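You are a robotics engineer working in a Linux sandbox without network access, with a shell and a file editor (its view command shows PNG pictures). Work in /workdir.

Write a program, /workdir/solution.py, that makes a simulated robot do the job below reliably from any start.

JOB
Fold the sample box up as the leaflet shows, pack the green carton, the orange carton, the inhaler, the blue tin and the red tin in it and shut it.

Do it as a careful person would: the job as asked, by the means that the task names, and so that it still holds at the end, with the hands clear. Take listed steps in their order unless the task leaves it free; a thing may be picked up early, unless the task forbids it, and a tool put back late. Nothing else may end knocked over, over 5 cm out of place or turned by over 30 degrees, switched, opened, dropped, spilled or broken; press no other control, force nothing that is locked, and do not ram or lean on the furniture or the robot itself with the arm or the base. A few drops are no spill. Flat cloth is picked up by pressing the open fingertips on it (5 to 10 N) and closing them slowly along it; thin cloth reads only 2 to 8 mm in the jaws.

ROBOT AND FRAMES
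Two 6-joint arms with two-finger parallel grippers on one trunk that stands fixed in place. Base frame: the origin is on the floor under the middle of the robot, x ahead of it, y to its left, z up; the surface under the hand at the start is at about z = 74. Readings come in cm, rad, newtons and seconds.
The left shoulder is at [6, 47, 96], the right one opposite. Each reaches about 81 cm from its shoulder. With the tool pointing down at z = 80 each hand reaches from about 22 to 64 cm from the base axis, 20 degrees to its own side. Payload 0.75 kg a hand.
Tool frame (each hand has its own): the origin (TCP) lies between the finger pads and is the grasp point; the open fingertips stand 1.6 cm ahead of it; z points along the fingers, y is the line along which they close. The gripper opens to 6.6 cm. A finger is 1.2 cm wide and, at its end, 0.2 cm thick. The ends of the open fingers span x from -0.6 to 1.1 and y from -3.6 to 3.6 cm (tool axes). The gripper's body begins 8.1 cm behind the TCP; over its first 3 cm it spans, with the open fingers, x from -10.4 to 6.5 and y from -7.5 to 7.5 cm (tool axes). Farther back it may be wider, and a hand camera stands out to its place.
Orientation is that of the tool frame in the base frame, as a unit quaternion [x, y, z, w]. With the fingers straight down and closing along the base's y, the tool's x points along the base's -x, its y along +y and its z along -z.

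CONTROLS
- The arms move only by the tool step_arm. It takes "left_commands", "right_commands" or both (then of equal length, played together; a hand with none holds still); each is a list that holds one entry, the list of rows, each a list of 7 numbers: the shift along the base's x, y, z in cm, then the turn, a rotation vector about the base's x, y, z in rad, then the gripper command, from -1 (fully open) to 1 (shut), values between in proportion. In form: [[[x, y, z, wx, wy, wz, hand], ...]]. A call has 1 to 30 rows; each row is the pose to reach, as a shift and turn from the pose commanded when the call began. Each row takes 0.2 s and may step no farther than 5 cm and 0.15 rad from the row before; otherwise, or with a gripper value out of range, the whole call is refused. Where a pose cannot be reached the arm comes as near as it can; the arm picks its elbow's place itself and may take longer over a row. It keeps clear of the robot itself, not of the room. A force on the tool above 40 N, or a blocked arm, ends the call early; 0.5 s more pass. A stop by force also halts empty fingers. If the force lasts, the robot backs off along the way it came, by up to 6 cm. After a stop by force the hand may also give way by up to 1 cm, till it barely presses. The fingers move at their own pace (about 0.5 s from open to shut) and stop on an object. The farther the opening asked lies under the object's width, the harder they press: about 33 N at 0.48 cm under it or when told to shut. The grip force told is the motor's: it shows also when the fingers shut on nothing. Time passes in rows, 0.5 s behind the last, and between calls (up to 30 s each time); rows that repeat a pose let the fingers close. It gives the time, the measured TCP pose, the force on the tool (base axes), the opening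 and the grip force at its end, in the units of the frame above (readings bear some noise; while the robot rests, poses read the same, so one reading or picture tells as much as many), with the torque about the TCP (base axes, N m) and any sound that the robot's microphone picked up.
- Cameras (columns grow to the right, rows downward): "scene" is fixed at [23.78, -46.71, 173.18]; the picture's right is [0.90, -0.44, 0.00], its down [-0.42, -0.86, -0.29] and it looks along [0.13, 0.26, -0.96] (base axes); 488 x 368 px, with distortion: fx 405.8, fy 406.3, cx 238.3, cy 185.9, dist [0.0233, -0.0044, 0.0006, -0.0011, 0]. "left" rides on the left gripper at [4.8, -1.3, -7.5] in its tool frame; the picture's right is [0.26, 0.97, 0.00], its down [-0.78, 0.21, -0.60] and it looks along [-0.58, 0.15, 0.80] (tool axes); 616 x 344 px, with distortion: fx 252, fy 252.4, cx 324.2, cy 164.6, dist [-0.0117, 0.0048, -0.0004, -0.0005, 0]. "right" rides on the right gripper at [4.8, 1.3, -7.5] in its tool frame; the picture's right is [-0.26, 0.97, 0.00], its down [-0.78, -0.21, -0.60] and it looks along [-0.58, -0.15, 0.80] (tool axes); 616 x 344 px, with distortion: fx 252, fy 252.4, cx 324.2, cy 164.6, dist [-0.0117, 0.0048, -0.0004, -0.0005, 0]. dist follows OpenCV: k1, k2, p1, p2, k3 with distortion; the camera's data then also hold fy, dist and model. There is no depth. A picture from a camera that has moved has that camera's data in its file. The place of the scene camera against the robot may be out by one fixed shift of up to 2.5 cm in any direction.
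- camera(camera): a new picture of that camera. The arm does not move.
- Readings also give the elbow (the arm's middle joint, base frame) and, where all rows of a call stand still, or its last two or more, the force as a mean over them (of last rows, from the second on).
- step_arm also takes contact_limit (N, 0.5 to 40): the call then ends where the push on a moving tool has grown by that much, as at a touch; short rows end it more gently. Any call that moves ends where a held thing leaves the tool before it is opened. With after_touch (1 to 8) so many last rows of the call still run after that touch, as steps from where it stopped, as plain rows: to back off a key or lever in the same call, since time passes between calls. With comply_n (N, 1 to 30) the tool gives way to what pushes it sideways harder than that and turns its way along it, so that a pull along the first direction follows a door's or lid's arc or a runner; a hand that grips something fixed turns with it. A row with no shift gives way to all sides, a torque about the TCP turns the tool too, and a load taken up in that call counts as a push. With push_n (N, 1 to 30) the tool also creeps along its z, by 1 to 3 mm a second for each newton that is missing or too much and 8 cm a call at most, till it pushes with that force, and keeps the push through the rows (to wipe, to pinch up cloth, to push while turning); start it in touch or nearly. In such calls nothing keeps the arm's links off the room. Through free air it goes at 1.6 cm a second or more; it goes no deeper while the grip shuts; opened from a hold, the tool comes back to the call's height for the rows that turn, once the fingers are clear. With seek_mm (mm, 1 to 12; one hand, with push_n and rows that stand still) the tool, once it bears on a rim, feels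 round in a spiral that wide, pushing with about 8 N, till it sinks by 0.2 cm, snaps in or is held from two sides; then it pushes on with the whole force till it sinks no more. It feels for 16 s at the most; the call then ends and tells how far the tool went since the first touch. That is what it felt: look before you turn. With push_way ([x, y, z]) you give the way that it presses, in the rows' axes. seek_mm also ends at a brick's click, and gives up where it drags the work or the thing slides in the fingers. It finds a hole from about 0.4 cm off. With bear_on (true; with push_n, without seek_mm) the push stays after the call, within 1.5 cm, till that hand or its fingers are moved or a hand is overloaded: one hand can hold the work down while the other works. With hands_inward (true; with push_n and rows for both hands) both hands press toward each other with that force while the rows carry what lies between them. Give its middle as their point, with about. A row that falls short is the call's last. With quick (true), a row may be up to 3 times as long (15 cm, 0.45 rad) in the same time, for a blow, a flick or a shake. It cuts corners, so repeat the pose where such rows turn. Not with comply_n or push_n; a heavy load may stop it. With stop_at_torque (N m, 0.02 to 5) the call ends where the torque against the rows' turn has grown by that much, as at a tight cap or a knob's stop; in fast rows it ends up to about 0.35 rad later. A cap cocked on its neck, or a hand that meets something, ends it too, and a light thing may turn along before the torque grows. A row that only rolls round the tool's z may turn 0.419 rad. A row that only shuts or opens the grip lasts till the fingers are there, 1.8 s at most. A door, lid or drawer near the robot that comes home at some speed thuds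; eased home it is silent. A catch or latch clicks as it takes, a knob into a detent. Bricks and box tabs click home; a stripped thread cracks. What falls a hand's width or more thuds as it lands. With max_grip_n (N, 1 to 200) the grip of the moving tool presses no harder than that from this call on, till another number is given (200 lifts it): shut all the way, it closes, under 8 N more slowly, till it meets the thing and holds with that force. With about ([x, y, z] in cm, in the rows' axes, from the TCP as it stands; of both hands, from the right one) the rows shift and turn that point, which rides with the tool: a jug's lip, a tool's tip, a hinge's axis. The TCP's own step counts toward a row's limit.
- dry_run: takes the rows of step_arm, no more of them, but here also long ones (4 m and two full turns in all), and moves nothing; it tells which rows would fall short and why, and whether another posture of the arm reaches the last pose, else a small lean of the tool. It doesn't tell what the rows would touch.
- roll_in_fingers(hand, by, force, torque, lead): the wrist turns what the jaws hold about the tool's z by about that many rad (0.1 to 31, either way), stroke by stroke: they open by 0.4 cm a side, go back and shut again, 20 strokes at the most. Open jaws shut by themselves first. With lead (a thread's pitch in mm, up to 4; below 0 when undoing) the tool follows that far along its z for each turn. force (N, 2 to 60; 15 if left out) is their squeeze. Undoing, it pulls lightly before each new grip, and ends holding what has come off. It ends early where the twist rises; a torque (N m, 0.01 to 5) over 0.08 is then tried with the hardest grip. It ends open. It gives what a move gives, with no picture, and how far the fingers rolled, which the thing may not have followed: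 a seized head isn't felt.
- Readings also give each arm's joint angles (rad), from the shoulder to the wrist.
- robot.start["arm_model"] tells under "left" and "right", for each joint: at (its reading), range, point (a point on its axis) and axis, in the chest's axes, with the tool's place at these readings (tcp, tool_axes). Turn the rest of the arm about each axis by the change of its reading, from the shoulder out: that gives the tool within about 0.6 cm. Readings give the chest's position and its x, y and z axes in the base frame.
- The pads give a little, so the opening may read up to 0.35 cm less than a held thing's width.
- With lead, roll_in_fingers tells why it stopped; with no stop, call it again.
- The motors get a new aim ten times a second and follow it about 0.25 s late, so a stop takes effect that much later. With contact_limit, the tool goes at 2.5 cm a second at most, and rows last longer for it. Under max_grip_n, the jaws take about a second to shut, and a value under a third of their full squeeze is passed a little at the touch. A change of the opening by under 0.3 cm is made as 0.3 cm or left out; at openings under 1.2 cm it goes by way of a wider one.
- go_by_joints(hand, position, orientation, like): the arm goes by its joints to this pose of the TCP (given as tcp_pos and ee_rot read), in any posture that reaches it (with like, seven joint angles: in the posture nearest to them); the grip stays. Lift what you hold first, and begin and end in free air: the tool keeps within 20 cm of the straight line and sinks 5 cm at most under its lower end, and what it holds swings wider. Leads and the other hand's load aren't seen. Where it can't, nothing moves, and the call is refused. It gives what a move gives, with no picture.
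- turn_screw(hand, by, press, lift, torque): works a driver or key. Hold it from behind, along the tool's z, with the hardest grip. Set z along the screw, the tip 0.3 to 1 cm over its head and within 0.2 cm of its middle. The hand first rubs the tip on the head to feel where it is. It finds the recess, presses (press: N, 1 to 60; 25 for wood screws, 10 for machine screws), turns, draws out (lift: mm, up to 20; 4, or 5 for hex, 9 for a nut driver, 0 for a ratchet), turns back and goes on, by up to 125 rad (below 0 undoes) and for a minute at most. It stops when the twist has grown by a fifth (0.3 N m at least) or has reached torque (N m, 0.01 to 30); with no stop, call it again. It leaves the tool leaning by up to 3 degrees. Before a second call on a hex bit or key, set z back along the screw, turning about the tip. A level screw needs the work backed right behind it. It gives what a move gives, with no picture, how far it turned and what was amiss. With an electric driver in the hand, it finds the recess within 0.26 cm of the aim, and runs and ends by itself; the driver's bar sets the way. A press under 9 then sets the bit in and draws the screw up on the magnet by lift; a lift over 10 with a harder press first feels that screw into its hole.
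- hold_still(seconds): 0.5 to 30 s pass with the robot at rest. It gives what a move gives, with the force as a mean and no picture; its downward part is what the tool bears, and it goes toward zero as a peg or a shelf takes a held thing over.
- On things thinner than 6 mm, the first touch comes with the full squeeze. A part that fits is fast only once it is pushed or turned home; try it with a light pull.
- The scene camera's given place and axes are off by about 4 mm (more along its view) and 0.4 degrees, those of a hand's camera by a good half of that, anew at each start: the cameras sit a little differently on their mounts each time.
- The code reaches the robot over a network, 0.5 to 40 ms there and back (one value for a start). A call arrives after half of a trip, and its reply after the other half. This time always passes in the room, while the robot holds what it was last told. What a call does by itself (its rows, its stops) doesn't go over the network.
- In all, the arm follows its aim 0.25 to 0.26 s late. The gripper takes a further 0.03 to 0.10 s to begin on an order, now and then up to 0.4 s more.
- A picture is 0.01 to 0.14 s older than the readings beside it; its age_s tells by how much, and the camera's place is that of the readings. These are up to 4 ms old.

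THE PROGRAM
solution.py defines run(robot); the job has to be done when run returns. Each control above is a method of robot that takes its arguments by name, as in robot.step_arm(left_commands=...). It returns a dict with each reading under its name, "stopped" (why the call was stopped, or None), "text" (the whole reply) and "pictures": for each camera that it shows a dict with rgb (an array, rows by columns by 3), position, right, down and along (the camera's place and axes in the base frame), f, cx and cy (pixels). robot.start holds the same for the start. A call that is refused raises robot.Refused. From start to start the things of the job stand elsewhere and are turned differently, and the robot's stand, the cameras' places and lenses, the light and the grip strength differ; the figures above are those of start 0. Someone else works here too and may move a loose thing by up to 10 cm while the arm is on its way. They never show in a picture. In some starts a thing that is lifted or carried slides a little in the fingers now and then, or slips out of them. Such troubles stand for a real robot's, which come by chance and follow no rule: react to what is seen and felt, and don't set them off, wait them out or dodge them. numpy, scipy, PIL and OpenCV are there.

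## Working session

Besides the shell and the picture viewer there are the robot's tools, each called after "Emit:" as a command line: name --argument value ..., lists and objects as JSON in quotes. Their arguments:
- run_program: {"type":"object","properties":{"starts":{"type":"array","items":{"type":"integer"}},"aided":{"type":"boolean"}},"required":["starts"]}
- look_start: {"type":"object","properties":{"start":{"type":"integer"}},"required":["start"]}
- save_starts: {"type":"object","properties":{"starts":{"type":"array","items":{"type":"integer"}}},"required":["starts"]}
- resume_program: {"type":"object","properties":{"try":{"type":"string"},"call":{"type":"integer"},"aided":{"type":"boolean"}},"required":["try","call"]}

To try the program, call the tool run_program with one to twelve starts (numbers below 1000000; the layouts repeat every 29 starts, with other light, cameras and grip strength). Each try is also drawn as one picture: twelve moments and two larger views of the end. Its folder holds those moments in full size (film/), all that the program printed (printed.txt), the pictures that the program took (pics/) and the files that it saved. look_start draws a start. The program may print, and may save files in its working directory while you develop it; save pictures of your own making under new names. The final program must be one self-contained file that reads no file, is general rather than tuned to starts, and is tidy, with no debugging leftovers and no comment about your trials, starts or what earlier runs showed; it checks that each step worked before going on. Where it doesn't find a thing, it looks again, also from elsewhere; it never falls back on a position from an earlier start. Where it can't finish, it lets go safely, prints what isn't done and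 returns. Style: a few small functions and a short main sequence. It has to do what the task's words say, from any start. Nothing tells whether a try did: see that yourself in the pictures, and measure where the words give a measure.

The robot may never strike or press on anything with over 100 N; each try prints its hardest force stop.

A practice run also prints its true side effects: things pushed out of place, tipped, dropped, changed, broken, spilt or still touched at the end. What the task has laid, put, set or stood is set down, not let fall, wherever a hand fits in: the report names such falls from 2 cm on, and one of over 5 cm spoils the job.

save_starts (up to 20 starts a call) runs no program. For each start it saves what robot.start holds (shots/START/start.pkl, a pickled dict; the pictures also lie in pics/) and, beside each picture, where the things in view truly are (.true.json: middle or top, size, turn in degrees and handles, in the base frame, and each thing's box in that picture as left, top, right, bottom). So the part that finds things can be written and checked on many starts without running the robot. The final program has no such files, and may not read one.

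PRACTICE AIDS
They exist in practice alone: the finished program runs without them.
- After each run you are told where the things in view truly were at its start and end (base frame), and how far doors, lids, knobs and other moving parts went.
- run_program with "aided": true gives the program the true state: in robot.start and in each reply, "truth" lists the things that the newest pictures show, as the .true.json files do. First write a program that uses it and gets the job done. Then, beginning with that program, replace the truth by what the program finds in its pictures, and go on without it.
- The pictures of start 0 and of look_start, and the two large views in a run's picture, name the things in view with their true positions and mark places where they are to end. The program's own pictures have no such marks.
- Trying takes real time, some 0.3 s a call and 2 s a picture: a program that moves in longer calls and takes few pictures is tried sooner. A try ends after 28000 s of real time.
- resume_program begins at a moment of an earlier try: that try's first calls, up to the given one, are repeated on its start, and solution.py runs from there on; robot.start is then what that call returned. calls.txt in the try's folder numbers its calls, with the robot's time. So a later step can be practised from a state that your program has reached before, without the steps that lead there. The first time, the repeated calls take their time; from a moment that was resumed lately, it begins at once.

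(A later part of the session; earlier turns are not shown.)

Emit:
run_program --starts '[5,0,14,21,3,18,25,11]' --aided true

```text
start 5: the program ran to its end; ended at 787 s after 572 calls; force stops 9, the hardest at 43 N; side effects: none; picture: runs/079_start5/film.png
truly, at the start (base frame, cm): sample box middle [37.1, -15.0, 74.1], turned -174.0 degrees; green carton middle [53.1, 24.6, 75.8], turned -61.0 degrees; sample box inside top [37.1, -15.2, 74.3], turned -174.0 degrees; orange carton middle [47.3, 21.4, 75.8], turned -61.0 degrees; inhaler middle [41.5, 17.7, 75.8], turned -61.0 degrees; blue tin middle [33.6, 18.1, 75.8], turned -61.0 degrees; red tin middle [37.1, 11.6, 75.8], turned -61.0 degrees; sample box front wall middle [36.0, -5.5, 74.1], turned to -0.0 degrees (shut 90.0, open 0.0); sample box wall top middle [35.7, -2.7, 74.1], turned to -0.0 degrees (shut 90.0, open 0.0); sample box inner wall middle [35.4, 0.0, 74.1], turned to 0.0 degrees (shut 90.0, open 0.0); sample box right front ear middle [24.5, -6.6, 74.1], turned to -0.0 degrees (shut 90.0, open 0.0); sample box right side middle [25.5, -16.3, 74.1], turned to 0.0 degrees (shut 90.0, open 0.0); sample box left front ear middle [47.5, -4.1, 74.1], turned to -0.0 degrees (shut 90.0, open 0.0); sample box left side middle [48.6, -13.8, 74.1], turned to 0.0 degrees (shut 90.0, open 0.0); sample box back wall middle [38.2, -24.6, 74.1], turned to -0.0 degrees (shut 90.0, open 0.0); sample box right back ear middle [26.6, -25.8, 74.1], turned to 0.0 degrees (shut 90.0, open 0.0)
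truly, at the end (base frame, cm): sample box middle [40.6, -7.8, 74.2], turned -170.0 degrees; green carton middle [53.1, 24.6, 75.8], turned -61.0 degrees; sample box inside top [40.6, -8.0, 74.3], turned -170.0 degrees; orange carton middle [47.3, 21.4, 75.8], turned -61.0 degrees; inhaler middle [41.5, 17.7, 75.8], turned -61.0 degrees; blue tin middle [33.6, 18.1, 75.8], turned -61.0 degrees; red tin middle [37.1, 11.6, 75.8], turned -61.0 degrees; sample box right lid wing middle [33.6, -28.4, 74.2], turned to -0.0 degrees (shut 90.0, open 0.0); sample box right back ear middle [35.4, -16.9, 76.6], turned to 64.4 degrees (shut 90.0, open 0.0); sample box lid middle [44.0, -26.2, 74.2], turned to -0.0 degrees (shut 90.0, open 0.0); sample box lid flap middle [45.4, -33.8, 75.8], turned to 55.8 degrees (shut 90.0, open 0.0); sample box back wall middle [42.3, -17.3, 74.2], turned to 0.0 degrees (shut 90.0, open 0.0); sample box left lid wing middle [52.4, -25.0, 76.0], turned to 96.4 degrees (shut 90.0, open 0.0); sample box right side middle [31.6, -9.4, 76.6], turned to 89.6 degrees (shut 90.0, open 0.0); sample box left back ear middle [48.5, -14.3, 76.6], turned to 67.7 degrees (shut 90.0, open 0.0); sample box left side middle [49.6, -6.1, 76.6], turned to 90.1 degrees (shut 90.0, open 0.0)
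truly, parts that move: sample box front wall turns from 90 (shut) to 0 (open) degrees: -0 at the start, -0.3 to 94 on the way, 89.4 at the end; sample box wall top turns from 90 (shut) to 0 (open) degrees: -0 at the start, -0.1 to 141.5 on the way, 86.5 at the end; sample box inner wall turns from 90 (shut) to 0 (open) degrees: 0 at the start, 0 to 108.5 on the way, 92.7 at the end; sample box right front ear turns from 90 (shut) to 0 (open) degrees: -0 at the start, -27.9 to 132.1 on the way, 89.6 at the end; sample box right side turns from 90 (shut) to 0 (open) degrees: 0 at the start, 0 to 146.7 on the way, 89.6 at the end; sample box left front ear turns from 90 (shut) to 0 (open) degrees: -0 at the start, -37.7 to 114.2 on the way, 89.6 at the end; sample box left side turns from 90 (shut) to 0 (open) degrees: 0 at the start, 0 to 149.3 on the way, 90.1 at the end; sample box back wall turns from 90 (shut) to 0 (open) degrees: -0 at the start, -4.1 to 3.5 on the way, 0 at the end

start 0: the program ran to its end; ended at 410 s after 267 calls; force stops 2, the hardest at 42 N; side effects: none; picture: runs/079_start0/film.png
truly, at the start (base frame, cm): sample box middle [42.4, -26.6, 74.1], turned -174.0 degrees; green carton middle [42.2, 1.0, 75.8], turned -164.0 degrees; sample box inside top [42.4, -26.8, 74.3], turned -174.0 degrees; orange carton middle [40.4, 7.4, 75.8], turned -164.0 degrees; inhaler middle [38.0, 13.8, 75.8], turned -164.0 degrees; blue tin middle [40.1, 21.5, 75.8], turned -164.0 degrees; red tin middle [33.0, 19.4, 75.8], turned -164.0 degrees; sample board middle [39.2, 11.4, 74.4], turned -164.0 degrees; sample box front wall middle [41.4, -17.1, 74.1], turned to -0.0 degrees (shut 90.0, open 0.0); sample box right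 front ear middle [29.8, -18.2, 74.1], turned to -0.0 degrees (shut 90.0, open 0.0); sample box wall top middle [41.1, -14.3, 74.1], turned to -0.0 degrees (shut 90.0, open 0.0); sample box inner wall middle [40.8, -11.6, 74.1], turned to 0.0 degrees (shut 90.0, open 0.0); sample box right side middle [30.8, -27.9, 74.1], turned to 0.0 degrees (shut 90.0, open 0.0); sample box left front ear middle [52.9, -15.7, 74.1], turned to -0.0 degrees (shut 90.0, open 0.0); sample box back wall middle [43.4, -36.2, 74.1], turned to -0.0 degrees (shut 90.0, open 0.0); sample box right back ear middle [31.9, -37.4, 74.1], turned to 0.0 degrees (shut 90.0, open 0.0)
truly, at the end (base frame, cm): sample box middle [35.5, -26.4, 74.2], turned 166.0 degrees; green carton middle [42.2, 1.0, 75.8], turned -164.0 degrees; sample box inside top [35.4, -26.6, 74.4], turned 166.0 degrees; orange carton middle [40.4, 7.4, 75.8], turned -164.0 degrees; inhaler middle [38.0, 13.8, 75.8], turned -164.0 degrees; blue tin middle [40.1, 21.5, 75.8], turned -164.0 degrees; red tin middle [33.0, 19.4, 75.8], turned -164.0 degrees; sample box front wall middle [37.8, -17.1, 74.3], turned to 0.0 degrees (shut 90.0, open 0.0); sample box wall top middle [38.4, -14.4, 74.3], turned to 0.1 degrees (shut 90.0, open 0.0); sample box inner wall middle [39.1, -11.7, 74.3], turned to -0.0 degrees (shut 90.0, open 0.0); sample box right front ear middle [28.0, -14.7, 76.6], turned to -13.5 degrees (shut 90.0, open 0.0); sample box left front ear middle [48.8, -19.7, 75.4], turned to -3.9 degrees (shut 90.0, open 0.0); sample box right side middle [26.4, -24.2, 76.6], turned to 85.2 degrees (shut 90.0, open 0.0); sample box left side middle [46.4, -29.1, 75.5], turned to 32.1 degrees (shut 90.0, open 0.0);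 sample box back wall middle [33.2, -35.8, 74.3], turned to 3.6 degrees (shut 90.0, open 0.0); sample box right back ear middle [23.5, -33.3, 76.5], turned to -13.5 degrees (shut 90.0, open 0.0)
truly, parts that move: sample box front wall turns from 90 (shut) to 0 (open) degrees: -0 at the start, -1 to 1.4 on the way, 0 at the end; sample box right front ear turns from 90 (shut) to 0 (open) degrees: -0 at the start, -35.1 to 0.6 on the way, -13.5 at the end; sample box wall top turns from 90 (shut) to 0 (open) degrees: -0 at the start, -0.3 to 0.1 on the way, 0.1 at the end; sample box inner wall turns from 90 (shut) to 0 (open) degrees: 0 at the start, -0.3 to 0 on the way, -0 at the end; sample box right side turns from 90 (shut) to 0 (open) degrees: 0 at the start, 0 to 148.7 on the way, 85.2 at the end; sample box left front ear turns from 90 (shut) to 0 (open) degrees: -0 at the start, -61.4 to -0 on the way, -3.9 at the end; sample box back wall turns from 90 (shut) to 0 (open) degrees: -0 at the start, -1.2 to 9.5 on the way, 3.6 at the end; sample box right back ear turns from 90 (shut) to 0 (open) degrees: 0 at the start, -35.1 to 2.5 on the way, -13.5 at the end

start 14: the program ran to its end; ended at 176 s after 159 calls; force stops 0; side effects: ws box is still touched; picture: runs/079_start14/film.png
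truly, at the start (base frame, cm): sample box middle [27.2, -24.1, 74.1], turned 171.0 degrees; green carton middle [54.6, 20.3, 75.8], turned -65.0 degrees; sample box inside top [27.2, -24.2, 74.3], turned 171.0 degrees; orange carton middle [48.6, 17.6, 75.8], turned -65.0 degrees; inhaler middle [42.6, 14.4, 75.8], turned -65.0 degrees; blue tin middle [34.7, 15.3, 75.8], turned -65.0 degrees; red tin middle [37.8, 8.6, 75.8], turned -65.0 degrees; sample box inner wall middle [29.7, -9.1, 74.1], turned to 0.0 degrees (shut 90.0, open 0.0); sample box wall top middle [29.2, -11.8, 74.1], turned to -0.0 degrees (shut 90.0, open 0.0); sample box front wall middle [28.8, -14.6, 74.1], turned to -0.0 degrees (shut 90.0, open 0.0); sample box left front ear middle [40.3, -16.3, 74.1], turned to -0.0 degrees (shut 90.0, open 0.0); sample board middle [44.8, 15.8, 74.4], turned -65.0 degrees; sample box left side middle [38.7, -25.9, 74.1], turned to 0.0 degrees (shut 90.0, open 0.0); sample box leaflet middle [58.8, -31.2, 87.3], turned -81.0 degrees; sample box back wall middle [25.7, -33.6, 74.1], turned to -0.0 degrees (shut 90.0, open 0.0); sample box left back ear middle [37.2, -35.4, 74.1], turned to 0.0 degrees (shut 90.0, open 0.0)
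truly, at the end (base frame, cm): sample box middle [20.4, -24.8, 74.1], turned 175.0 degrees; green carton middle [54.6, 20.3, 75.8], turned -65.0 degrees; sample box inside top [20.4, -25.0, 74.3], turned 175.0 degrees; orange carton middle [48.6, 17.6, 75.8], turned -65.0 degrees; inhaler middle [42.6, 14.4, 75.8], turned -65.0 degrees; blue tin middle [34.7, 15.3, 75.8], turned -65.0 degrees; red tin middle [37.8, 8.6, 75.8], turned -65.0 degrees; sample box left side middle [30.8, -25.7, 76.2], turned to 58.2 degrees (shut 90.0, open 0.0); sample box left front ear middle [31.7, -16.0, 76.2], turned to 0.0 degrees (shut 90.0, open 0.0); sample box left back ear middle [30.0, -35.3, 76.2], turned to 0.0 degrees (shut 90.0, open 0.0); sample box front wall middle [21.3, -15.2, 74.2], turned to 0.1 degrees (shut 90.0, open 0.0); sample box wall top middle [21.6, -12.4, 74.2], turned to -0.0 degrees (shut 90.0, open 0.0); sample box back wall middle [19.6, -34.4, 74.2], turned to 0.1 degrees (shut 90.0, open 0.0); sample box inner wall middle [21.8, -9.7, 74.2], turned to 0.0 degrees (shut 90.0, open 0.0); sample box left lid wing middle [29.2, -44.7, 74.2], turned to 0.1 degrees (shut 90.0, open 0.0); sample box lid middle [18.8, -43.5, 74.2], turned to -0.1 degrees (shut 90.0, open 0.0)
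truly, parts that move: sample box inner wall turns from 90 (shut) to 0 (open) degrees: 0 at the start, 0 to 0 on the way, 0 at the end; sample box wall top turns from 90 (shut) to 0 (open) degrees: -0 at the start, -0 to -0 on the way, -0 at the end; sample box front wall turns from 90 (shut) to 0 (open) degrees: -0 at the start, -0 to 0.1 on the way, 0.1 at the end; sample box left front ear turns from 90 (shut) to 0 (open) degrees: -0 at the start, -0 to -0 on the way, 0 at the end; sample box left side turns from 90 (shut) to 0 (open) degrees: 0 at the start, 0 to 112.8 on the way, 58.2 at the end; sample box back wall turns from 90 (shut) to 0 (open) degrees: -0 at the start, -0 to 0.1 on the way, 0.1 at the end; sample box left back ear turns from 90 (shut) to 0 (open) degrees: 0 at the start, 0 to 0 on the way, 0 at the end; sample box left lid wing turns from 90 (shut) to 0 (open) degrees: 0 at the start, 0 to 0.1 on the way, 0.1 at the end

start 21: the program ran to its end; ended at 341 s after 214 calls; force stops 0; side effects: none; picture: runs/079_start21/film.png
truly, at the start (base frame, cm): sample box middle [36.7, -21.5, 74.1], turned 178.0 degrees; green carton middle [64.5, 11.3, 75.8], turned -127.0 degrees; sample box inside top [36.7, -21.7, 74.3], turned 178.0 degrees; orange carton middle [59.2, 15.2, 75.8], turned -127.0 degrees; inhaler middle [53.5, 18.9, 75.8], turned -127.0 degrees; blue tin middle [50.5, 26.3, 75.8], turned -127.0 degrees; red tin middle [46.1, 20.3, 75.8], turned -127.0 degrees; sample box front wall middle [37.0, -11.9, 74.1], turned to -0.0 degrees (shut 90.0, open 0.0); sample box wall top middle [37.1, -9.1, 74.1], turned to -0.0 degrees (shut 90.0, open 0.0); sample box inner wall middle [37.2, -6.3,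 74.1], turned to -0.0 degrees (shut 90.0, open 0.0); sample box right front ear middle [25.4, -11.4, 74.1], turned to -0.0 degrees (shut 90.0, open 0.0); sample box right side middle [25.1, -21.1, 74.1], turned to -0.0 degrees (shut 90.0, open 0.0); sample box left front ear middle [48.6, -12.1, 74.1], turned to -0.0 degrees (shut 90.0, open 0.0); sample box left side middle [48.4, -21.8, 74.1], turned to 0.0 degrees (shut 90.0, open 0.0); sample box back wall middle [36.5, -31.1, 74.1], turned to -0.0 degrees (shut 90.0, open 0.0); sample box right back ear middle [24.9, -30.7, 74.1], turned to 0.0 degrees (shut 90.0, open 0.0)
truly, at the end (base frame, cm): sample box middle [50.9, -35.2, 74.2], turned -102.0 degrees; green carton middle [64.5, 11.3, 75.8], turned -127.0 degrees; sample box inside top [51.0, -35.2, 74.3], turned -102.0 degrees; orange carton middle [59.2, 15.2, 75.8], turned -127.0 degrees; inhaler middle [53.5, 18.9, 75.8], turned -127.0 degrees; blue tin middle [50.5, 26.3, 75.8], turned -127.0 degrees; red tin middle [46.1, 20.3, 75.8], turned -127.0 degrees; sample box front wall middle [41.5, -33.1, 74.2], turned to 0.1 degrees (shut 90.0, open 0.0); sample box wall top middle [38.7, -32.5, 74.2], turned to 0.0 degrees (shut 90.0, open 0.0); sample box right front ear middle [39.3, -42.6, 76.5], turned to -0.9 degrees (shut 90.0, open 0.0); sample box inner wall middle [36.1, -32.0, 74.2], turned to -0.0 degrees (shut 90.0, open 0.0); sample box right side middle [48.8, -44.6, 76.6], turned to 78.4 degrees (shut 90.0, open 0.0); sample box left front ear middle [43.7, -22.1, 75.4], turned to 5.6 degrees (shut 90.0, open 0.0); sample box left side middle [53.3, -24.0, 75.1], turned to 23.6 degrees (shut 90.0, open 0.0); sample box back wall middle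 [60.3, -37.2, 74.2], turned to 0.0 degrees (shut 90.0, open 0.0); sample box right back ear middle [58.2, -46.7, 76.5], turned to -1.0 degrees (shut 90.0, open 0.0)
truly, parts that move: sample box front wall turns from 90 (shut) to 0 (open) degrees: -0 at the start, -0 to 1.1 on the way, 0.1 at the end; sample box wall top turns from 90 (shut) to 0 (open) degrees: -0 at the start, -0.1 to -0 on the way, 0 at the end; sample box inner wall turns from 90 (shut) to 0 (open) degrees: -0 at the start, -0 to -0 on the way, -0 at the end; sample box right front ear turns from 90 (shut) to 0 (open) degrees: -0 at the start, -14.4 to 0.1 on the way, -0.9 at the end; sample box right side turns from 90 (shut) to 0 (open) degrees: -0 at the start, -0 to 141.5 on the way, 78.4 at the end; sample box left front ear turns from 90 (shut) to 0 (open) degrees: -0 at the start, -49.8 to 14.6 on the way, 5.6 at the end; sample box left side turns from 90 (shut) to 0 (open) degrees: 0 at the start, 0 to 152.3 on the way, 23.6 at the end; sample box back wall turns from 90 (shut) to 0 (open) degrees: -0 at the start, -0.4 to 0.3 on the way, 0 at the end

start 3: the program ran to its end; ended at 409 s after 282 calls; force stops 5, the hardest at 42 N; side effects: none; picture: runs/079_start3/film.png
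truly, at the start (base frame, cm): sample box middle [34.4, -15.5, 74.1], turned -159.0 degrees; green carton middle [39.2, 18.5, 75.8], turned 87.0 degrees; sample box inside top [34.5, -15.7, 74.3], turned -159.0 degrees; orange carton middle [45.8, 18.2, 75.8], turned 87.0 degrees; inhaler middle [52.7, 18.3, 75.8], turned 87.0 degrees; blue tin middle [59.2, 13.8, 75.8], turned 87.0 degrees; red tin middle [59.6, 21.2, 75.8], turned 87.0 degrees; sample box front wall middle [31.0, -6.5, 74.1], turned to -0.0 degrees (shut 90.0, open 0.0); sample box wall top middle [30.0, -3.9, 74.1], turned to -0.0 degrees (shut 90.0, open 0.0); sample box inner wall middle [29.1, -1.4, 74.1], turned to 0.0 degrees (shut 90.0, open 0.0); sample box right side middle [23.5, -19.6, 74.1], turned to 0.0 degrees (shut 90.0, open 0.0); sample box left side middle [45.3, -11.4, 74.1], turned to 0.0 degrees (shut 90.0, open 0.0); sample box right front ear middle [20.1, -10.5, 74.1], turned to -0.0 degrees (shut 90.0, open 0.0); sample box left front ear middle [41.8, -2.3, 74.1], turned to -0.0 degrees (shut 90.0, open 0.0); sample box back wall middle [37.8, -24.6, 74.1], turned to -0.0 degrees (shut 90.0, open 0.0); sample box right back ear middle [26.9, -28.6, 74.1], turned to 0.0 degrees (shut 90.0, open 0.0)
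truly, at the end (base frame, cm): sample box middle [40.9, -25.0, 74.2], turned 149.0 degrees; green carton middle [39.2, 18.5, 75.8], turned 87.0 degrees; sample box inside top [40.8, -25.1, 74.3], turned 149.0 degrees; orange carton middle [45.8, 18.2, 75.8], turned 87.0 degrees; inhaler middle [52.7, 18.3, 75.8], turned 87.0 degrees; blue tin middle [59.2, 13.8, 75.8], turned 87.0 degrees; red tin middle [59.6, 21.2, 75.8], turned 87.0 degrees; sample box right back ear middle [30.2, -27.9, 77.3], turned to 65.0 degrees (shut 90.0, open 0.0); sample box right side middle [32.4, -19.8, 76.5], turned to 70.8 degrees (shut 90.0, open 0.0); sample box back wall middle [35.9, -33.2, 74.2], turned to -0.6 degrees (shut 90.0, open 0.0); sample box right lid wing middle [22.0, -35.8, 74.2], turned to 1.2 degrees (shut 90.0, open 0.0); sample box lid middle [31.1, -41.0, 74.1], turned to 0.5 degrees (shut 90.0, open 0.0); sample box left back ear middle [42.9, -35.6, 77.1], turned to 65.7 degrees (shut 90.0, open 0.0); sample box right front ear middle [37.4, -11.5, 76.4], turned to -0.6 degrees (shut 90.0, open 0.0); sample box left side middle [49.2, -30.0, 76.6], turned to 76.7 degrees (shut 90.0, open 0.0); sample box lid flap middle [26.6, -48.4, 74.2], turned to 0.2 degrees (shut 90.0, open 0.0)
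truly, parts that move: sample box front wall turns from 90 (shut) to 0 (open) degrees: -0 at the start, -0.1 to 2.1 on the way, 1 at the end; sample box wall top turns from 90 (shut) to 0 (open) degrees: -0 at the start, -0 to 1.4 on the way, 0.5 at the end; sample box inner wall turns from 90 (shut) to 0 (open) degrees: 0 at the start, 0 to 1.4 on the way, 0.3 at the end; sample box right side turns from 90 (shut) to 0 (open) degrees: 0 at the start, 0 to 133.1 on the way, 70.8 at the end; sample box left side turns from 90 (shut) to 0 (open) degrees: 0 at the start, 0 to 151.3 on the way, 76.7 at the end; sample box right front ear turns from 90 (shut) to 0 (open) degrees: -0 at the start, -4 to 0.2 on the way, -0.6 at the end; sample box left front ear turns from 90 (shut) to 0 (open) degrees: -0 at the start, -45.5 to 125.7 on the way, 70.9 at the end; sample box back wall turns from 90 (shut) to 0 (open) degrees: -0 at the start, -4.9 to 2 on the way, -0.6 at the end

start 18: the program ran to its end; ended at 73 s after 52 calls; force stops 0; side effects: none; picture: runs/079_start18/film.png
truly, at the start (base frame, cm): sample box middle [38.0, -9.3, 74.1], turned 150.0 degrees; green carton middle [44.4, 20.4, 75.8], turned -134.0 degrees; sample box inside top [37.9, -9.4, 74.3], turned 150.0 degrees; orange carton middle [39.7, 25.0, 75.8], turned -134.0 degrees; inhaler middle [34.5, 29.4, 75.8], turned -134.0 degrees; blue tin middle [32.5, 37.1, 75.8], turned -134.0 degrees; red tin middle [27.3, 31.8, 75.8], turned -134.0 degrees; sample board middle [36.7, 27.9, 74.4], turned -134.0 degrees; sample box right side middle [27.9, -3.5, 74.1], turned to 0.0 degrees (shut 90.0, open 0.0); sample box right front ear middle [32.7, 4.9, 74.1],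 turned to -0.0 degrees (shut 90.0, open 0.0); sample box front wall middle [42.8, -0.9, 74.1], turned to -0.0 degrees (shut 90.0, open 0.0); sample box wall top middle [44.1, 1.5, 74.1], turned to -0.0 degrees (shut 90.0, open 0.0); sample box inner wall middle [45.5, 3.9, 74.1], turned to 0.0 degrees (shut 90.0, open 0.0); sample box right back ear middle [23.2, -11.9, 74.1], turned to 0.0 degrees (shut 90.0, open 0.0); sample box back wall middle [33.3, -17.6, 74.1], turned to -0.0 degrees (shut 90.0, open 0.0); sample box left side middle [48.1, -15.0, 74.1], turned to 0.0 degrees (shut 90.0, open 0.0)
truly, at the end (base frame, cm): sample box middle [38.0, -9.3, 74.1], turned 150.0 degrees; green carton middle [44.4, 20.4, 75.8], turned -134.0 degrees; sample box inside top [37.9, -9.4, 74.3], turned 150.0 degrees; orange carton middle [39.7, 25.0, 75.8], turned -134.0 degrees; inhaler middle [34.5, 29.4, 75.8], turned -134.0 degrees; blue tin middle [32.5, 37.1, 75.8], turned -134.0 degrees; red tin middle [27.3, 31.8, 75.8], turned -134.0 degrees; sample board middle [36.7, 27.9, 74.4], turned -134.0 degrees; sample box left lid wing middle [37.8, -31.0, 74.1], turned to 0.0 degrees (shut 90.0, open 0.0); sample box lid flap middle [24.5, -33.1, 74.1], turned to 0.0 degrees (shut 90.0, open 0.0); sample box lid middle [28.8, -25.6, 74.1], turned to 0.0 degrees (shut 90.0, open 0.0); sample box right front ear middle [32.7, 4.9, 74.1], turned to -0.0 degrees (shut 90.0, open 0.0); sample box left back ear middle [43.4, -23.3, 74.1], turned to 0.0 degrees (shut 90.0, open 0.0); sample box back wall middle [33.3, -17.6, 74.1], turned to -0.0 degrees (shut 90.0, open 0.0); sample box right lid wing middle [19.5, -20.6, 74.1], turned to 0.0 degrees (shut 90.0, open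 0.0); sample box inner wall middle [45.5, 3.9, 74.1], turned to 0.0 degrees (shut 90.0, open 0.0)
truly, parts that move: sample box right side turns from 90 (shut) to 0 (open) degrees: 0 at the start, 0 to 0 on the way, 0 at the end; sample box right front ear turns from 90 (shut) to 0 (open) degrees: -0 at the start, -0 to -0 on the way, -0 at the end; sample box front wall turns from 90 (shut) to 0 (open) degrees: -0 at the start, -0 to -0 on the way, -0 at the end; sample box wall top turns from 90 (shut) to 0 (open) degrees: -0 at the start, -0 to -0 on the way, -0 at the end; sample box inner wall turns from 90 (shut) to 0 (open) degrees: 0 at the start, 0 to 0 on the way, 0 at the end; sample box right back ear turns from 90 (shut) to 0 (open) degrees: 0 at the start, 0 to 0 on the way, 0 at the end; sample box back wall turns from 90 (shut) to 0 (open) degrees: -0 at the start, -0 to -0 on the way, -0 at the end; sample box left side turns from 90 (shut) to 0 (open) degrees: 0 at the start, 0 to 0 on the way, 0 at the end

start 25: the program ran to its end; ended at 81 s after 52 calls; force stops 0; side effects: none; picture: runs/079_start25/film.png
truly, at the start (base frame, cm): sample box middle [38.7, -10.5, 74.1], turned -158.0 degrees; green carton middle [65.2, 16.2, 75.8], turned -91.0 degrees; sample box inside top [38.8, -10.7, 74.3], turned -158.0 degrees; orange carton middle [58.6, 16.4, 75.8], turned -91.0 degrees; inhaler middle [51.8, 16.1, 75.8], turned -91.0 degrees; blue tin middle [45.1, 20.3, 75.8], turned -91.0 degrees; red tin middle [44.9, 12.9, 75.8], turned -91.0 degrees; sample box right side middle [28.0, -14.9, 74.1], turned to 0.0 degrees (shut 90.0, open 0.0); sample board middle [54.4, 16.5, 74.4], turned -91.0 degrees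; sample box front wall middle [35.2, -1.6, 74.1], turned to -0.0 degrees (shut 90.0, open 0.0); sample box right front ear middle [24.3, -5.8, 74.1], turned to -0.0 degrees (shut 90.0, open 0.0); sample box wall top middle [34.1, 1.0, 74.1], turned to -0.0 degrees (shut 90.0, open 0.0); sample box back wall middle [42.3, -19.5, 74.1], turned to -0.0 degrees (shut 90.0, open 0.0); sample box right back ear middle [31.6, -23.7, 74.1], turned to 0.0 degrees (shut 90.0, open 0.0); sample box inner wall middle [33.1, 3.5, 74.1], turned to 0.0 degrees (shut 90.0, open 0.0); sample box left side middle [49.5, -6.2, 74.1], turned to 0.0 degrees (shut 90.0, open 0.0)
truly, at the end (base frame, cm): sample box middle [38.7, -10.5, 74.1], turned -158.0 degrees; green carton middle [65.2, 16.2, 75.8], turned -91.0 degrees; sample box inside top [38.8, -10.7, 74.3], turned -158.0 degrees; orange carton middle [58.6, 16.4, 75.8], turned -91.0 degrees; inhaler middle [51.8, 16.1, 75.8], turned -91.0 degrees; blue tin middle [45.1, 20.3, 75.8], turned -91.0 degrees; red tin middle [44.9, 12.9, 75.8], turned -91.0 degrees; sample box right lid wing middle [36.1, -32.1, 74.1], turned to 0.0 degrees (shut 90.0, open 0.0); sample box lid flap middle [49.0, -35.9, 74.1], turned to 0.0 degrees (shut 90.0, open 0.0); sample box right back ear middle [31.6, -23.7, 74.1], turned to 0.0 degrees (shut 90.0, open 0.0); sample box lid middle [45.7, -27.9, 74.1], turned to 0.0 degrees (shut 90.0, open 0.0); sample box inner wall middle [33.1, 3.5, 74.1], turned to 0.0 degrees (shut 90.0, open 0.0); sample board middle [54.4, 16.5, 74.4], turned -91.0 degrees; sample box back wall middle [42.3, -19.5, 74.1], turned to -0.0 degrees (shut 90.0, open 0.0); sample box wall top middle [34.1, 1.0, 74.1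], turned to -0.0 degrees (shut 90.0, open 0.0); sample box left front ear middle [45.9, 2.8, 74.1], turned to -0.0 degrees (shut 90.0, open 0.0)
truly, parts that move: sample box right side turns from 90 (shut) to 0 (open) degrees: 0 at the start, 0 to 0 on the way, 0 at the end; sample box front wall turns from 90 (shut) to 0 (open) degrees: -0 at the start, -0 to -0 on the way, -0 at the end; sample box right front ear turns from 90 (shut) to 0 (open) degrees: -0 at the start, -0 to -0 on the way, -0 at the end; sample box wall top turns from 90 (shut) to 0 (open) degrees: -0 at the start, -0 to -0 on the way, -0 at the end; sample box back wall turns from 90 (shut) to 0 (open) degrees: -0 at the start, -0 to -0 on the way, -0 at the end; sample box right back ear turns from 90 (shut) to 0 (open) degrees: 0 at the start, 0 to 0 on the way, 0 at the end; sample box inner wall turns from 90 (shut) to 0 (open) degrees: 0 at the start, 0 to 0 on the way, 0 at the end; sample box left side turns from 90 (shut) to 0 (open) degrees: 0 at the start, 0 to 0 on the way, 0 at the end

start 11: the program ran to its end; ended at 280 s after 187 calls; force stops 2, the hardest at 49 N; side effects: none; picture: runs/079_start11/film.png
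truly, at the start (base frame, cm): sample box middle [34.5, -22.2, 74.1], turned 173.0 degrees; green carton middle [36.8, 26.6, 75.8], turned 10.0 degrees; sample box inside top [34.5, -22.4, 74.3], turned 173.0 degrees; orange carton middle [37.9, 20.1, 75.8], turned 10.0 degrees; inhaler middle [39.5, 13.5, 75.8], turned 10.0 degrees; blue tin middle [36.6, 6.1, 75.8], turned 10.0 degrees; red tin middle [43.9, 7.3, 75.8], turned 10.0 degrees; sample box front wall middle [35.7, -12.7, 74.1], turned to -0.0 degrees (shut 90.0, open 0.0); sample box wall top middle [36.0, -9.9, 74.1], turned to -0.0 degrees (shut 90.0, open 0.0); sample board middle [38.6, 16.0, 74.4], turned 10.0 degrees; sample box inner wall middle [36.3, -7.2, 74.1], turned to 0.0 degrees (shut 90.0, open 0.0); sample box left front ear middle [47.2, -14.0, 74.1], turned to -0.0 degrees (shut 90.0, open 0.0); sample box left side middle [46.0, -23.6, 74.1], turned to 0.0 degrees (shut 90.0, open 0.0); sample box right front ear middle [24.2, -11.1, 74.1], turned to -0.0 degrees (shut 90.0, open 0.0); sample box right side middle [23.0, -20.8, 74.1], turned to 0.0 degrees (shut 90.0, open 0.0); sample box back wall middle [33.3, -31.8, 74.1], turned to -0.0 degrees (shut 90.0, open 0.0)
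truly, at the end (base frame, cm): sample box middle [51.1, -26.2, 74.2], turned 104.0 degrees; sample box inside top [50.9, -26.3, 74.3], turned 104.0 degrees; orange carton middle [37.9, 20.1, 75.8], turned 10.0 degrees; inhaler middle [39.5, 13.5, 75.8], turned 10.0 degrees; blue tin middle [36.6, 6.1, 75.8], turned 10.0 degrees; red tin middle [43.9, 7.3, 75.8], turned 10.0 degrees; sample box left back ear middle [44.2, -38.1, 76.5], turned to -0.2 degrees (shut 90.0, open 0.0); sample box left side middle [53.5, -35.8, 76.5], turned to 73.1 degrees (shut 90.0, open 0.0); sample box back wall middle [41.8, -28.6, 74.2], turned to -0.1 degrees (shut 90.0, open 0.0); sample box left lid wing middle [35.2, -41.0, 74.2], turned to 1.1 degrees (shut 90.0, open 0.0); sample box lid middle [32.9, -30.7, 74.2], turned to 0.0 degrees (shut 90.0, open 0.0); sample box left front ear middle [62.9, -33.5, 76.5], turned to -0.7 degrees (shut 90.0, open 0.0); sample box right back ear middle [39.4, -18.6, 76.4], turned to -1.1 degrees (shut 90.0, open 0.0); sample box right side middle [48.7, -16.4, 76.4], turned to 66.1 degrees (shut 90.0, open 0.0); sample board middle [38.6, 16.0, 74.4], turned 10.0 degrees; sample box front wall middle [60.5, -23.9, 74.2], turned to 0.1 degrees (shut 90.0, open 0.0)
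truly, parts that move: sample box front wall turns from 90 (shut) to 0 (open) degrees: -0 at the start, -0.1 to 1.6 on the way, 0.1 at the end; sample box wall top turns from 90 (shut) to 0 (open) degrees: -0 at the start, -0 to 0.1 on the way, 0.1 at the end; sample box inner wall turns from 90 (shut) to 0 (open) degrees: 0 at the start, 0 to 0.1 on the way, 0.1 at the end; sample box left front ear turns from 90 (shut) to 0 (open) degrees: -0 at the start, -11.1 to -0 on the way, -0.7 at the end; sample box left side turns from 90 (shut) to 0 (open) degrees: 0 at the start, 0 to 141.2 on the way, 73.1 at the end; sample box right front ear turns from 90 (shut) to 0 (open) degrees: -0 at the start, -9.7 to 0.8 on the way, -0.5 at the end; sample box right side turns from 90 (shut) to 0 (open) degrees: 0 at the start, -1.1 to 140.3 on the way, 66.1 at the end; sample box back wall turns from 90 (shut) to 0 (open) degrees: -0 at the start, -2.1 to 5.2 on the way, -0.1 at the end
```

```bash
cd /workdir; ls; ls src dev; wc -l src/*.py; ls runs | tail -12
```

```text
a.png
b.png
dev
m.png
pics
runs
s0.png
shots
solution.py
src
start0
stats.py
stats2.py
stats3.py
dev:
D.pkl
D2.pkl
__pycache__
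arm0.py
at.py
build.py
c1.py
c2.py
c3.py
c4.py
c5.py
c6.py
c7.py
calls.py
core.py
devkit.py
ed.py
fold.py
harness.py
kin.py
lay.pkl
lay.py
lib.py
mock.py
mock2.py
obs.py
rect.py
t1.py
t10.py
t11.py
t12.py
t13.py
t14.py
t2.py
t3.py
t4.py
t5.py
t6.py
t7.py
t8.py
t9.py
tips.py
top.py
track.py
v1.py
v2.py
v3.py
v4.py

src:
p1.py
p2.py
p3.py
p4.py
p5.py
p6.py
p7.py
p8.py
p9.py
  136 src/p1.py
  115 src/p2.py
  316 src/p3.py
  181 src/p4.py
  250 src/p5.py
  158 src/p6.py
  244 src/p7.py
  132 src/p8.py
   16 src/p9.py
 1548 total
078_start24
078_start25
078_start26
078_start6
079_start0
079_start11
079_start14
079_start18
079_start21
079_start25
079_start3
079_start5
```

```bash
cd /workdir; cat src/p1.py src/p2.py
```

```text
"""Folds the sample box from its flat blank, packs the five samples and shuts it.

Lengths are in cm. The box frame has u across the box, v toward its front wall and z up from the table.
"""
import re
from itertools import product

import cv2
import numpy as np
from numpy.linalg import inv, norm
from scipy.spatial.transform import Rotation

X, Y, Z = np.eye(3)
DEG = np.pi / 180
TABLE = 74.0


class Failed(Exception):
    pass


def need(ok, what='a move was stopped'):
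    if not ok:
        raise Failed(what)


# ---------------------------------------------------------------- geometry

def rot(v):
    return cv2.Rodrigues(np.asarray(v, float))[0]


def rotvec(R):
    return Rotation.from_matrix(R).as_rotvec()


def pose(R=np.eye(3), p=(0, 0, 0)):
    T = np.eye(4)
    T[:3, :3], T[:3, 3] = R, p
    return T


def twist(d):
    return pose(rot(d[:3]), d[3:])


def shift(*p):
    return pose(p=p)


def turn(axis, angle, point):
    """The motion that turns about a line."""
    R, point = rot(np.asarray(axis) * angle), np.asarray(point, float)
    return pose(R, point - R @ point)


def lying(x, y, yaw, z=TABLE):
    """Level frames, one or many."""
    x, y, yaw = np.broadcast_arrays(x, y, yaw * DEG)
    c, s, o = np.cos(yaw), np.sin(yaw), np.zeros(x.shape)
    return np.stack([c, -s, o, x, s, c, o, y, o, o, o + 1, o + z, o, o, o, o + 1], -1).reshape(*x.shape, 4, 4)


def heading(T):
    return np.arctan2(T[..., 1, 0], T[..., 0, 0]) / DEG


def at(T, p):
    return np.asarray(p, float) @ np.swapaxes(T[..., :3, :3], -1, -2) + (T[..., None, :3, 3] if T.ndim > 2 else T[:3, 3])


def unit(v):
    return np.asarray(v, float) / norm(v)


def polar(degrees, r=1):
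    return r * np.array([np.cos(degrees * DEG), np.sin(degrees * DEG)])


def between(A, B, f):
    return pose(rot(rotvec(B[:3, :3] @ A[:3, :3].T) * f) @ A[:3, :3], A[:3, 3] + (B[:3, 3] - A[:3, 3]) * f)


def fractions(count):
    count = max(1, int(np.ceil(count)))
    return np.arange(1, count + 1) / count


def lattice(*axes):
    return [a.ravel() for a in np.meshgrid(*axes, indexing='ij')]


def batched(function, items):
    return np.concatenate([function(items[k:k + 300]) for k in range(0, len(items), 300)])


# ---------------------------------------------------------------- arm kinematics (sign: right 1, left -1)

SIGN = {'right': 1, 'left': -1}
LIMITS = np.array([[-3.05, -1.81, 0.035, -3.05, -1.83, -3.05], [3.05, 1.22, 3.1, 3.05, 2.19, 3.05]])
LINKS = ((0, 0, 0), (6, 0, 30), (0, 0, 30), (0, 0, 0), (0, 0, 0), (0, 0, 19.97))
MOUNT = {'right': twist([-0.448, -0.582, 1.759, 4.8, 1.3, -7.5]), 'left': twist([-0.544, -0.418, 1.264, 4.8, -1.3, -7.5])}


def chain(sign, q):
    """The frames behind each joint; the last is the tool's."""
    T, frames = shift(6, -47 * sign, 96), []
    for axis, angle, link in zip((Z * sign, Y, Y, Z * sign, Y, Z * sign), q, LINKS):
        R = rot(axis * angle)
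        T = T @ pose(R, R @ link)
        frames.append(T)
    return frames


def fk(sign, q):
    return chain(sign, q)[-1]


def wrist(sign, T):
    """The wrist's place, from the shoulder."""
    return T[..., :3, 3] - LINKS[5][2] * T[..., :3, 2] - (6, -47 * sign, 96)


def ik(sign, T):
    """Joint angles for one pose or many, elbow up. Beyond its reach the arm is taken as stretched."""
    x, y, z = np.moveaxis(wrist(sign, T), -1, 0)
    upper, bend = np.hypot(6, 30), np.arctan2(6, 30)
    elbow = np.arccos(np.clip((x * x + y * y + z * z - upper ** 2 - 900) / (60 * upper), -1, 1))
    lift = np.arctan2(np.hypot(x, y), z) - np.arctan2(30 * np.sin(elbow), upper + 30 * np.cos(elbow))
    waist = np.arctan2(y, x)
    c, s, C, S = np.cos(waist), np.sin(waist), np.cos(lift + elbow), np.sin(lift + elbow)
    M = np.stack([c * C, s * C, -S, -s, c, 0 * c, c * S, s * S, C], -1).reshape(*c.shape, 3, 3) @ T[..., :3, :3]
    roll, spin = np.arctan2(M[..., 1, 2], M[..., 0, 2]), np.arctan2(M[..., 2, 1], -M[..., 2, 0])
    return np.stack([waist * sign, lift - bend, elbow + bend, roll * sign, np.arccos(np.clip(M[..., 2, 2], -1, 1)), spin * sign], -1)


# ---------------------------------------------------------------- the box: u across, v toward the front wall, z up

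CARD = 0.3


def _panels():
    """name: (parent, point on the crease, crease axis, outline of the flat blank)"""
    def both(*pts):
        return list(pts) + [(-u, v) for u, v in pts[::-1]]
    P = {'base': (None, (0, 0), X, both((9.15, -7.16), (9.15, 7.16))),
         'front': ('base', (0, 7.16), X, both((9.3, 7.16), (9.3, 12.06))),
         'top': ('front', (0, 12.06), X, both((8.86, 12.06), (8.86, 12.74))),
         'inner': ('top', (0, 12.74), X, both((8.86, 12.74), (8.57, 17.43))),
         'back': ('base', (0, -7.16), -X, both((9.15, -12.04), (9.15, -7.16))),
         'lid': ('back', (0, -12.04), -X, both((8.68, -25.36), (8.68, -12.04))),
         'flap': ('lid', (0, -25.36), -X, both((7.0, -29.35), (8.17, -25.36)))}
    for s, n in ((1, 'far '), (-1, 'near ')):
        def one(*pts):
            return [(s * u, v) for u, v in pts][::s]
        P[n + 'side'] = ('base', (s * 9.15, 0), -s * Y, one((9.15, -6.83), (14.02, -6.83), (14.02, 6.83), (9.15, 6.83)))
        P[n + 'front ear'] = (n + 'side', (0, 6.83), X,
                              one((9.45, 6.83), (13.83, 6.83), (13.83, 10.8), (12.83, 12.79), (9.45, 12.79)))
        P[n + 'back ear'] = (n + 'side', (0, -6.83), -X,
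                             one((9.45, -12.49), (12.83, -12.49), (13.83, -10.5), (13.83, -6.83), (9.45, -6.83)))
        P[n + 'wing'] = ('lid', (s * 8.68, 0), -s * Y, one((8.68, -24.65), (12.74, -23.07), (12.74, -17.2), (11.69, -15.15),
                                                          (10.42, -13.51), (9.6, -13.0), (8.68, -12.75)))
        P[n + 'tab'] = ('inner', (0, 17.43), X, one((3.35, 17.41), (6.75, 17.41), (6.65, 17.73), (3.45, 17.73)))
    return P


PANELS = _panels()
NAMES = list(PANELS)
OUTLINE, STEP, LINE = range(3)


def panel_frames(angles):
    """For each panel, the motion from the flat blank (its mid-plane at z = 0) into the box frame."""
    F = []
    for (parent, point, axis, _), angle in zip(PANELS.values(), angles):
        F.append(F[NAMES.index(parent)] @ turn(axis, angle, (*point, 0)) if parent else shift(0, 0, CARD / 2))
    return np.array(F)


class Edges:
    """Points along the card's edges, creases and slots, and the faces that hide them."""

    def __init__(self):
        self.faces, self.slabs, rows = [], [], []
        self.moved_by = np.zeros((len(NAMES), len(NAMES)))
        for k, (name, (parent, point, axis, outline)) in enumerate(PANELS.items()):
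            if parent:
                self.moved_by[k] = self.moved_by[NAMES.index(parent)]
                self.moved_by[k, k] = 1
            A = np.c_[np.array(outline), np.zeros(len(outline))]
            D = np.roll(A, -1, 0) - A
            N = np.cross(D / norm(D, axis=1)[:, None], Z)
            self.faces.append((np.r_[N, [Z, -Z]], np.r_[(N * A).sum(1), CARD / 2, CARD / 2]))
            self.slabs.append(np.r_[A + Z * CARD / 2, A - Z * CARD / 2])
            for a, d, n in zip(A, D, N):
                crease = parent not in (None, 'front', 'top', 'inner') and abs(n @ axis) + abs((a - (*point, 0)) @ n) < 0.01
                count = max(1, int(norm(d) / 0.6))
                rows += [[k, *(a + d * (i + 0.5) / count + Z * up * CARD / 2), *unit(d), *n, up, crease and up > 0]
                         for i in range(count) for up in (1, -1)]
        rows += [[0, s * u, 6.45, 0.05, *X, *Y, 1, 2] for s in (1, -1) for u in np.linspace(3.8, 6.3, 5)]
        rows = np.array(rows)
        self.panel, self.point, self.along, self.out = rows[:, 0].astype(int), rows[:, 1:4], rows[:, 4:7], rows[:, 7:10]
        self.up, self.crease, self.slot = rows[:, 10], rows[:, 11] == 1, rows[:, 11] == 2

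    def cast(self, F, eye, rays):
        depth = np.full(len(rays), np.inf)
        for T, (N, offset) in zip(F, self.faces):
            N = N @ T[:3, :3].T
            slope = rays @ N.T + 1e-12
            t = (offset - N @ (eye - T[:3, 3])) / slope
            enter, leave = np.where(slope < 0, t, 0).max(1), np.where(slope > 0, t, np.inf).min(1)
            depth = np.where(enter < leave, np.minimum(depth, enter), depth)
        return depth

    def visible(self, pic, C, angles):
        """The edges that a camera at C (box frame) sees: pixels, normals, kinds, widths and Jacobians."""
        F = panel_frames(angles)
        R = F[self.panel, :3, :3]
        P, along, out = (np.einsum('nij,nj->ni', R, v) for v in (self.point, self.along, self.out))
        P += F[self.panel, :3, 3]
        eye, face = C[:3, 3], R[:, :, 2] * self.up[:, None]
        view = P - eye
        a, b, dist = (face * view).sum(1), (out * view).sum(1), norm(view, axis=1)
        line = (self.crease & (np.abs(angles[self.panel]) < 0.15) | self.slot) & (a < 0)
        q = view @ C[:3, :3]
        px = pixels(pic, q)
        i = np.flatnonzero((line | (a * b < 0) & ~self.slot) & (q[:, 2] > 2) & inside(pic, px, 4))
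        i = i[self.cast(F, eye, view[i] / dist[i, None]) > dist[i] - np.where(self.slot[i], 0.35, 0.05)]
        side = np.cross(along[i], view[i])
        slant = norm(side, axis=1)
        side *= (np.sign(((out + face)[i] * side).sum(1)) / slant)[:, None]
        tangent, across, outward = (pixels(pic, q[i] + 0.05 * v @ C[:3, :3]) - px[i] for v in (along[i], out[i], side))
        n = tangent[:, ::-1] * (-1, 1)
        n *= (np.sign((n * outward).sum(1)) / norm(n, axis=1))[:, None]
        behind = np.array([self.cast(F, eye, view[i] / dist[i, None] + side * off)
                           for off in (1 / pic['f'], 3 / pic['f'] + 0.4 / dist[i, None])])
        step = (behind > dist[i] + 0.8).all(0) & np.isfinite(behind[0])
        kind = np.select([line[i], np.isinf(behind).all(0), step], [LINE, OUTLINE, STEP], -1)
        width = np.where(kind == LINE, np.maximum(1, np.abs((across * n).sum(1)) * 2.9), 1)
        keep = (kind >= 0) & (slant > 0.25 * dist[i])
        i, n = i[keep], n[keep]
        g = pic['f'] / q[i, 2:] * np.c_[n, -(n * q[i, :2]).sum(1) / q[i, 2]]
        axes = np.array([T[:3, :3] @ p[2] for T, p in zip(F, PANELS.values())])
        points = np.array([at(T, (*p[1], 0)) for T, p in zip(F, PANELS.values())])
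        by_angle = np.einsum('nkj,nj->nk', np.cross(axes, P[i, None] - points), g @ C[:3, :3].T) * self.moved_by[self.panel[i]]
        return px[i], n, kind[keep], width[keep], np.c_[np.cross(g, q[i]), -g], by_angle, self.panel[i]


EDGES = Edges()
```

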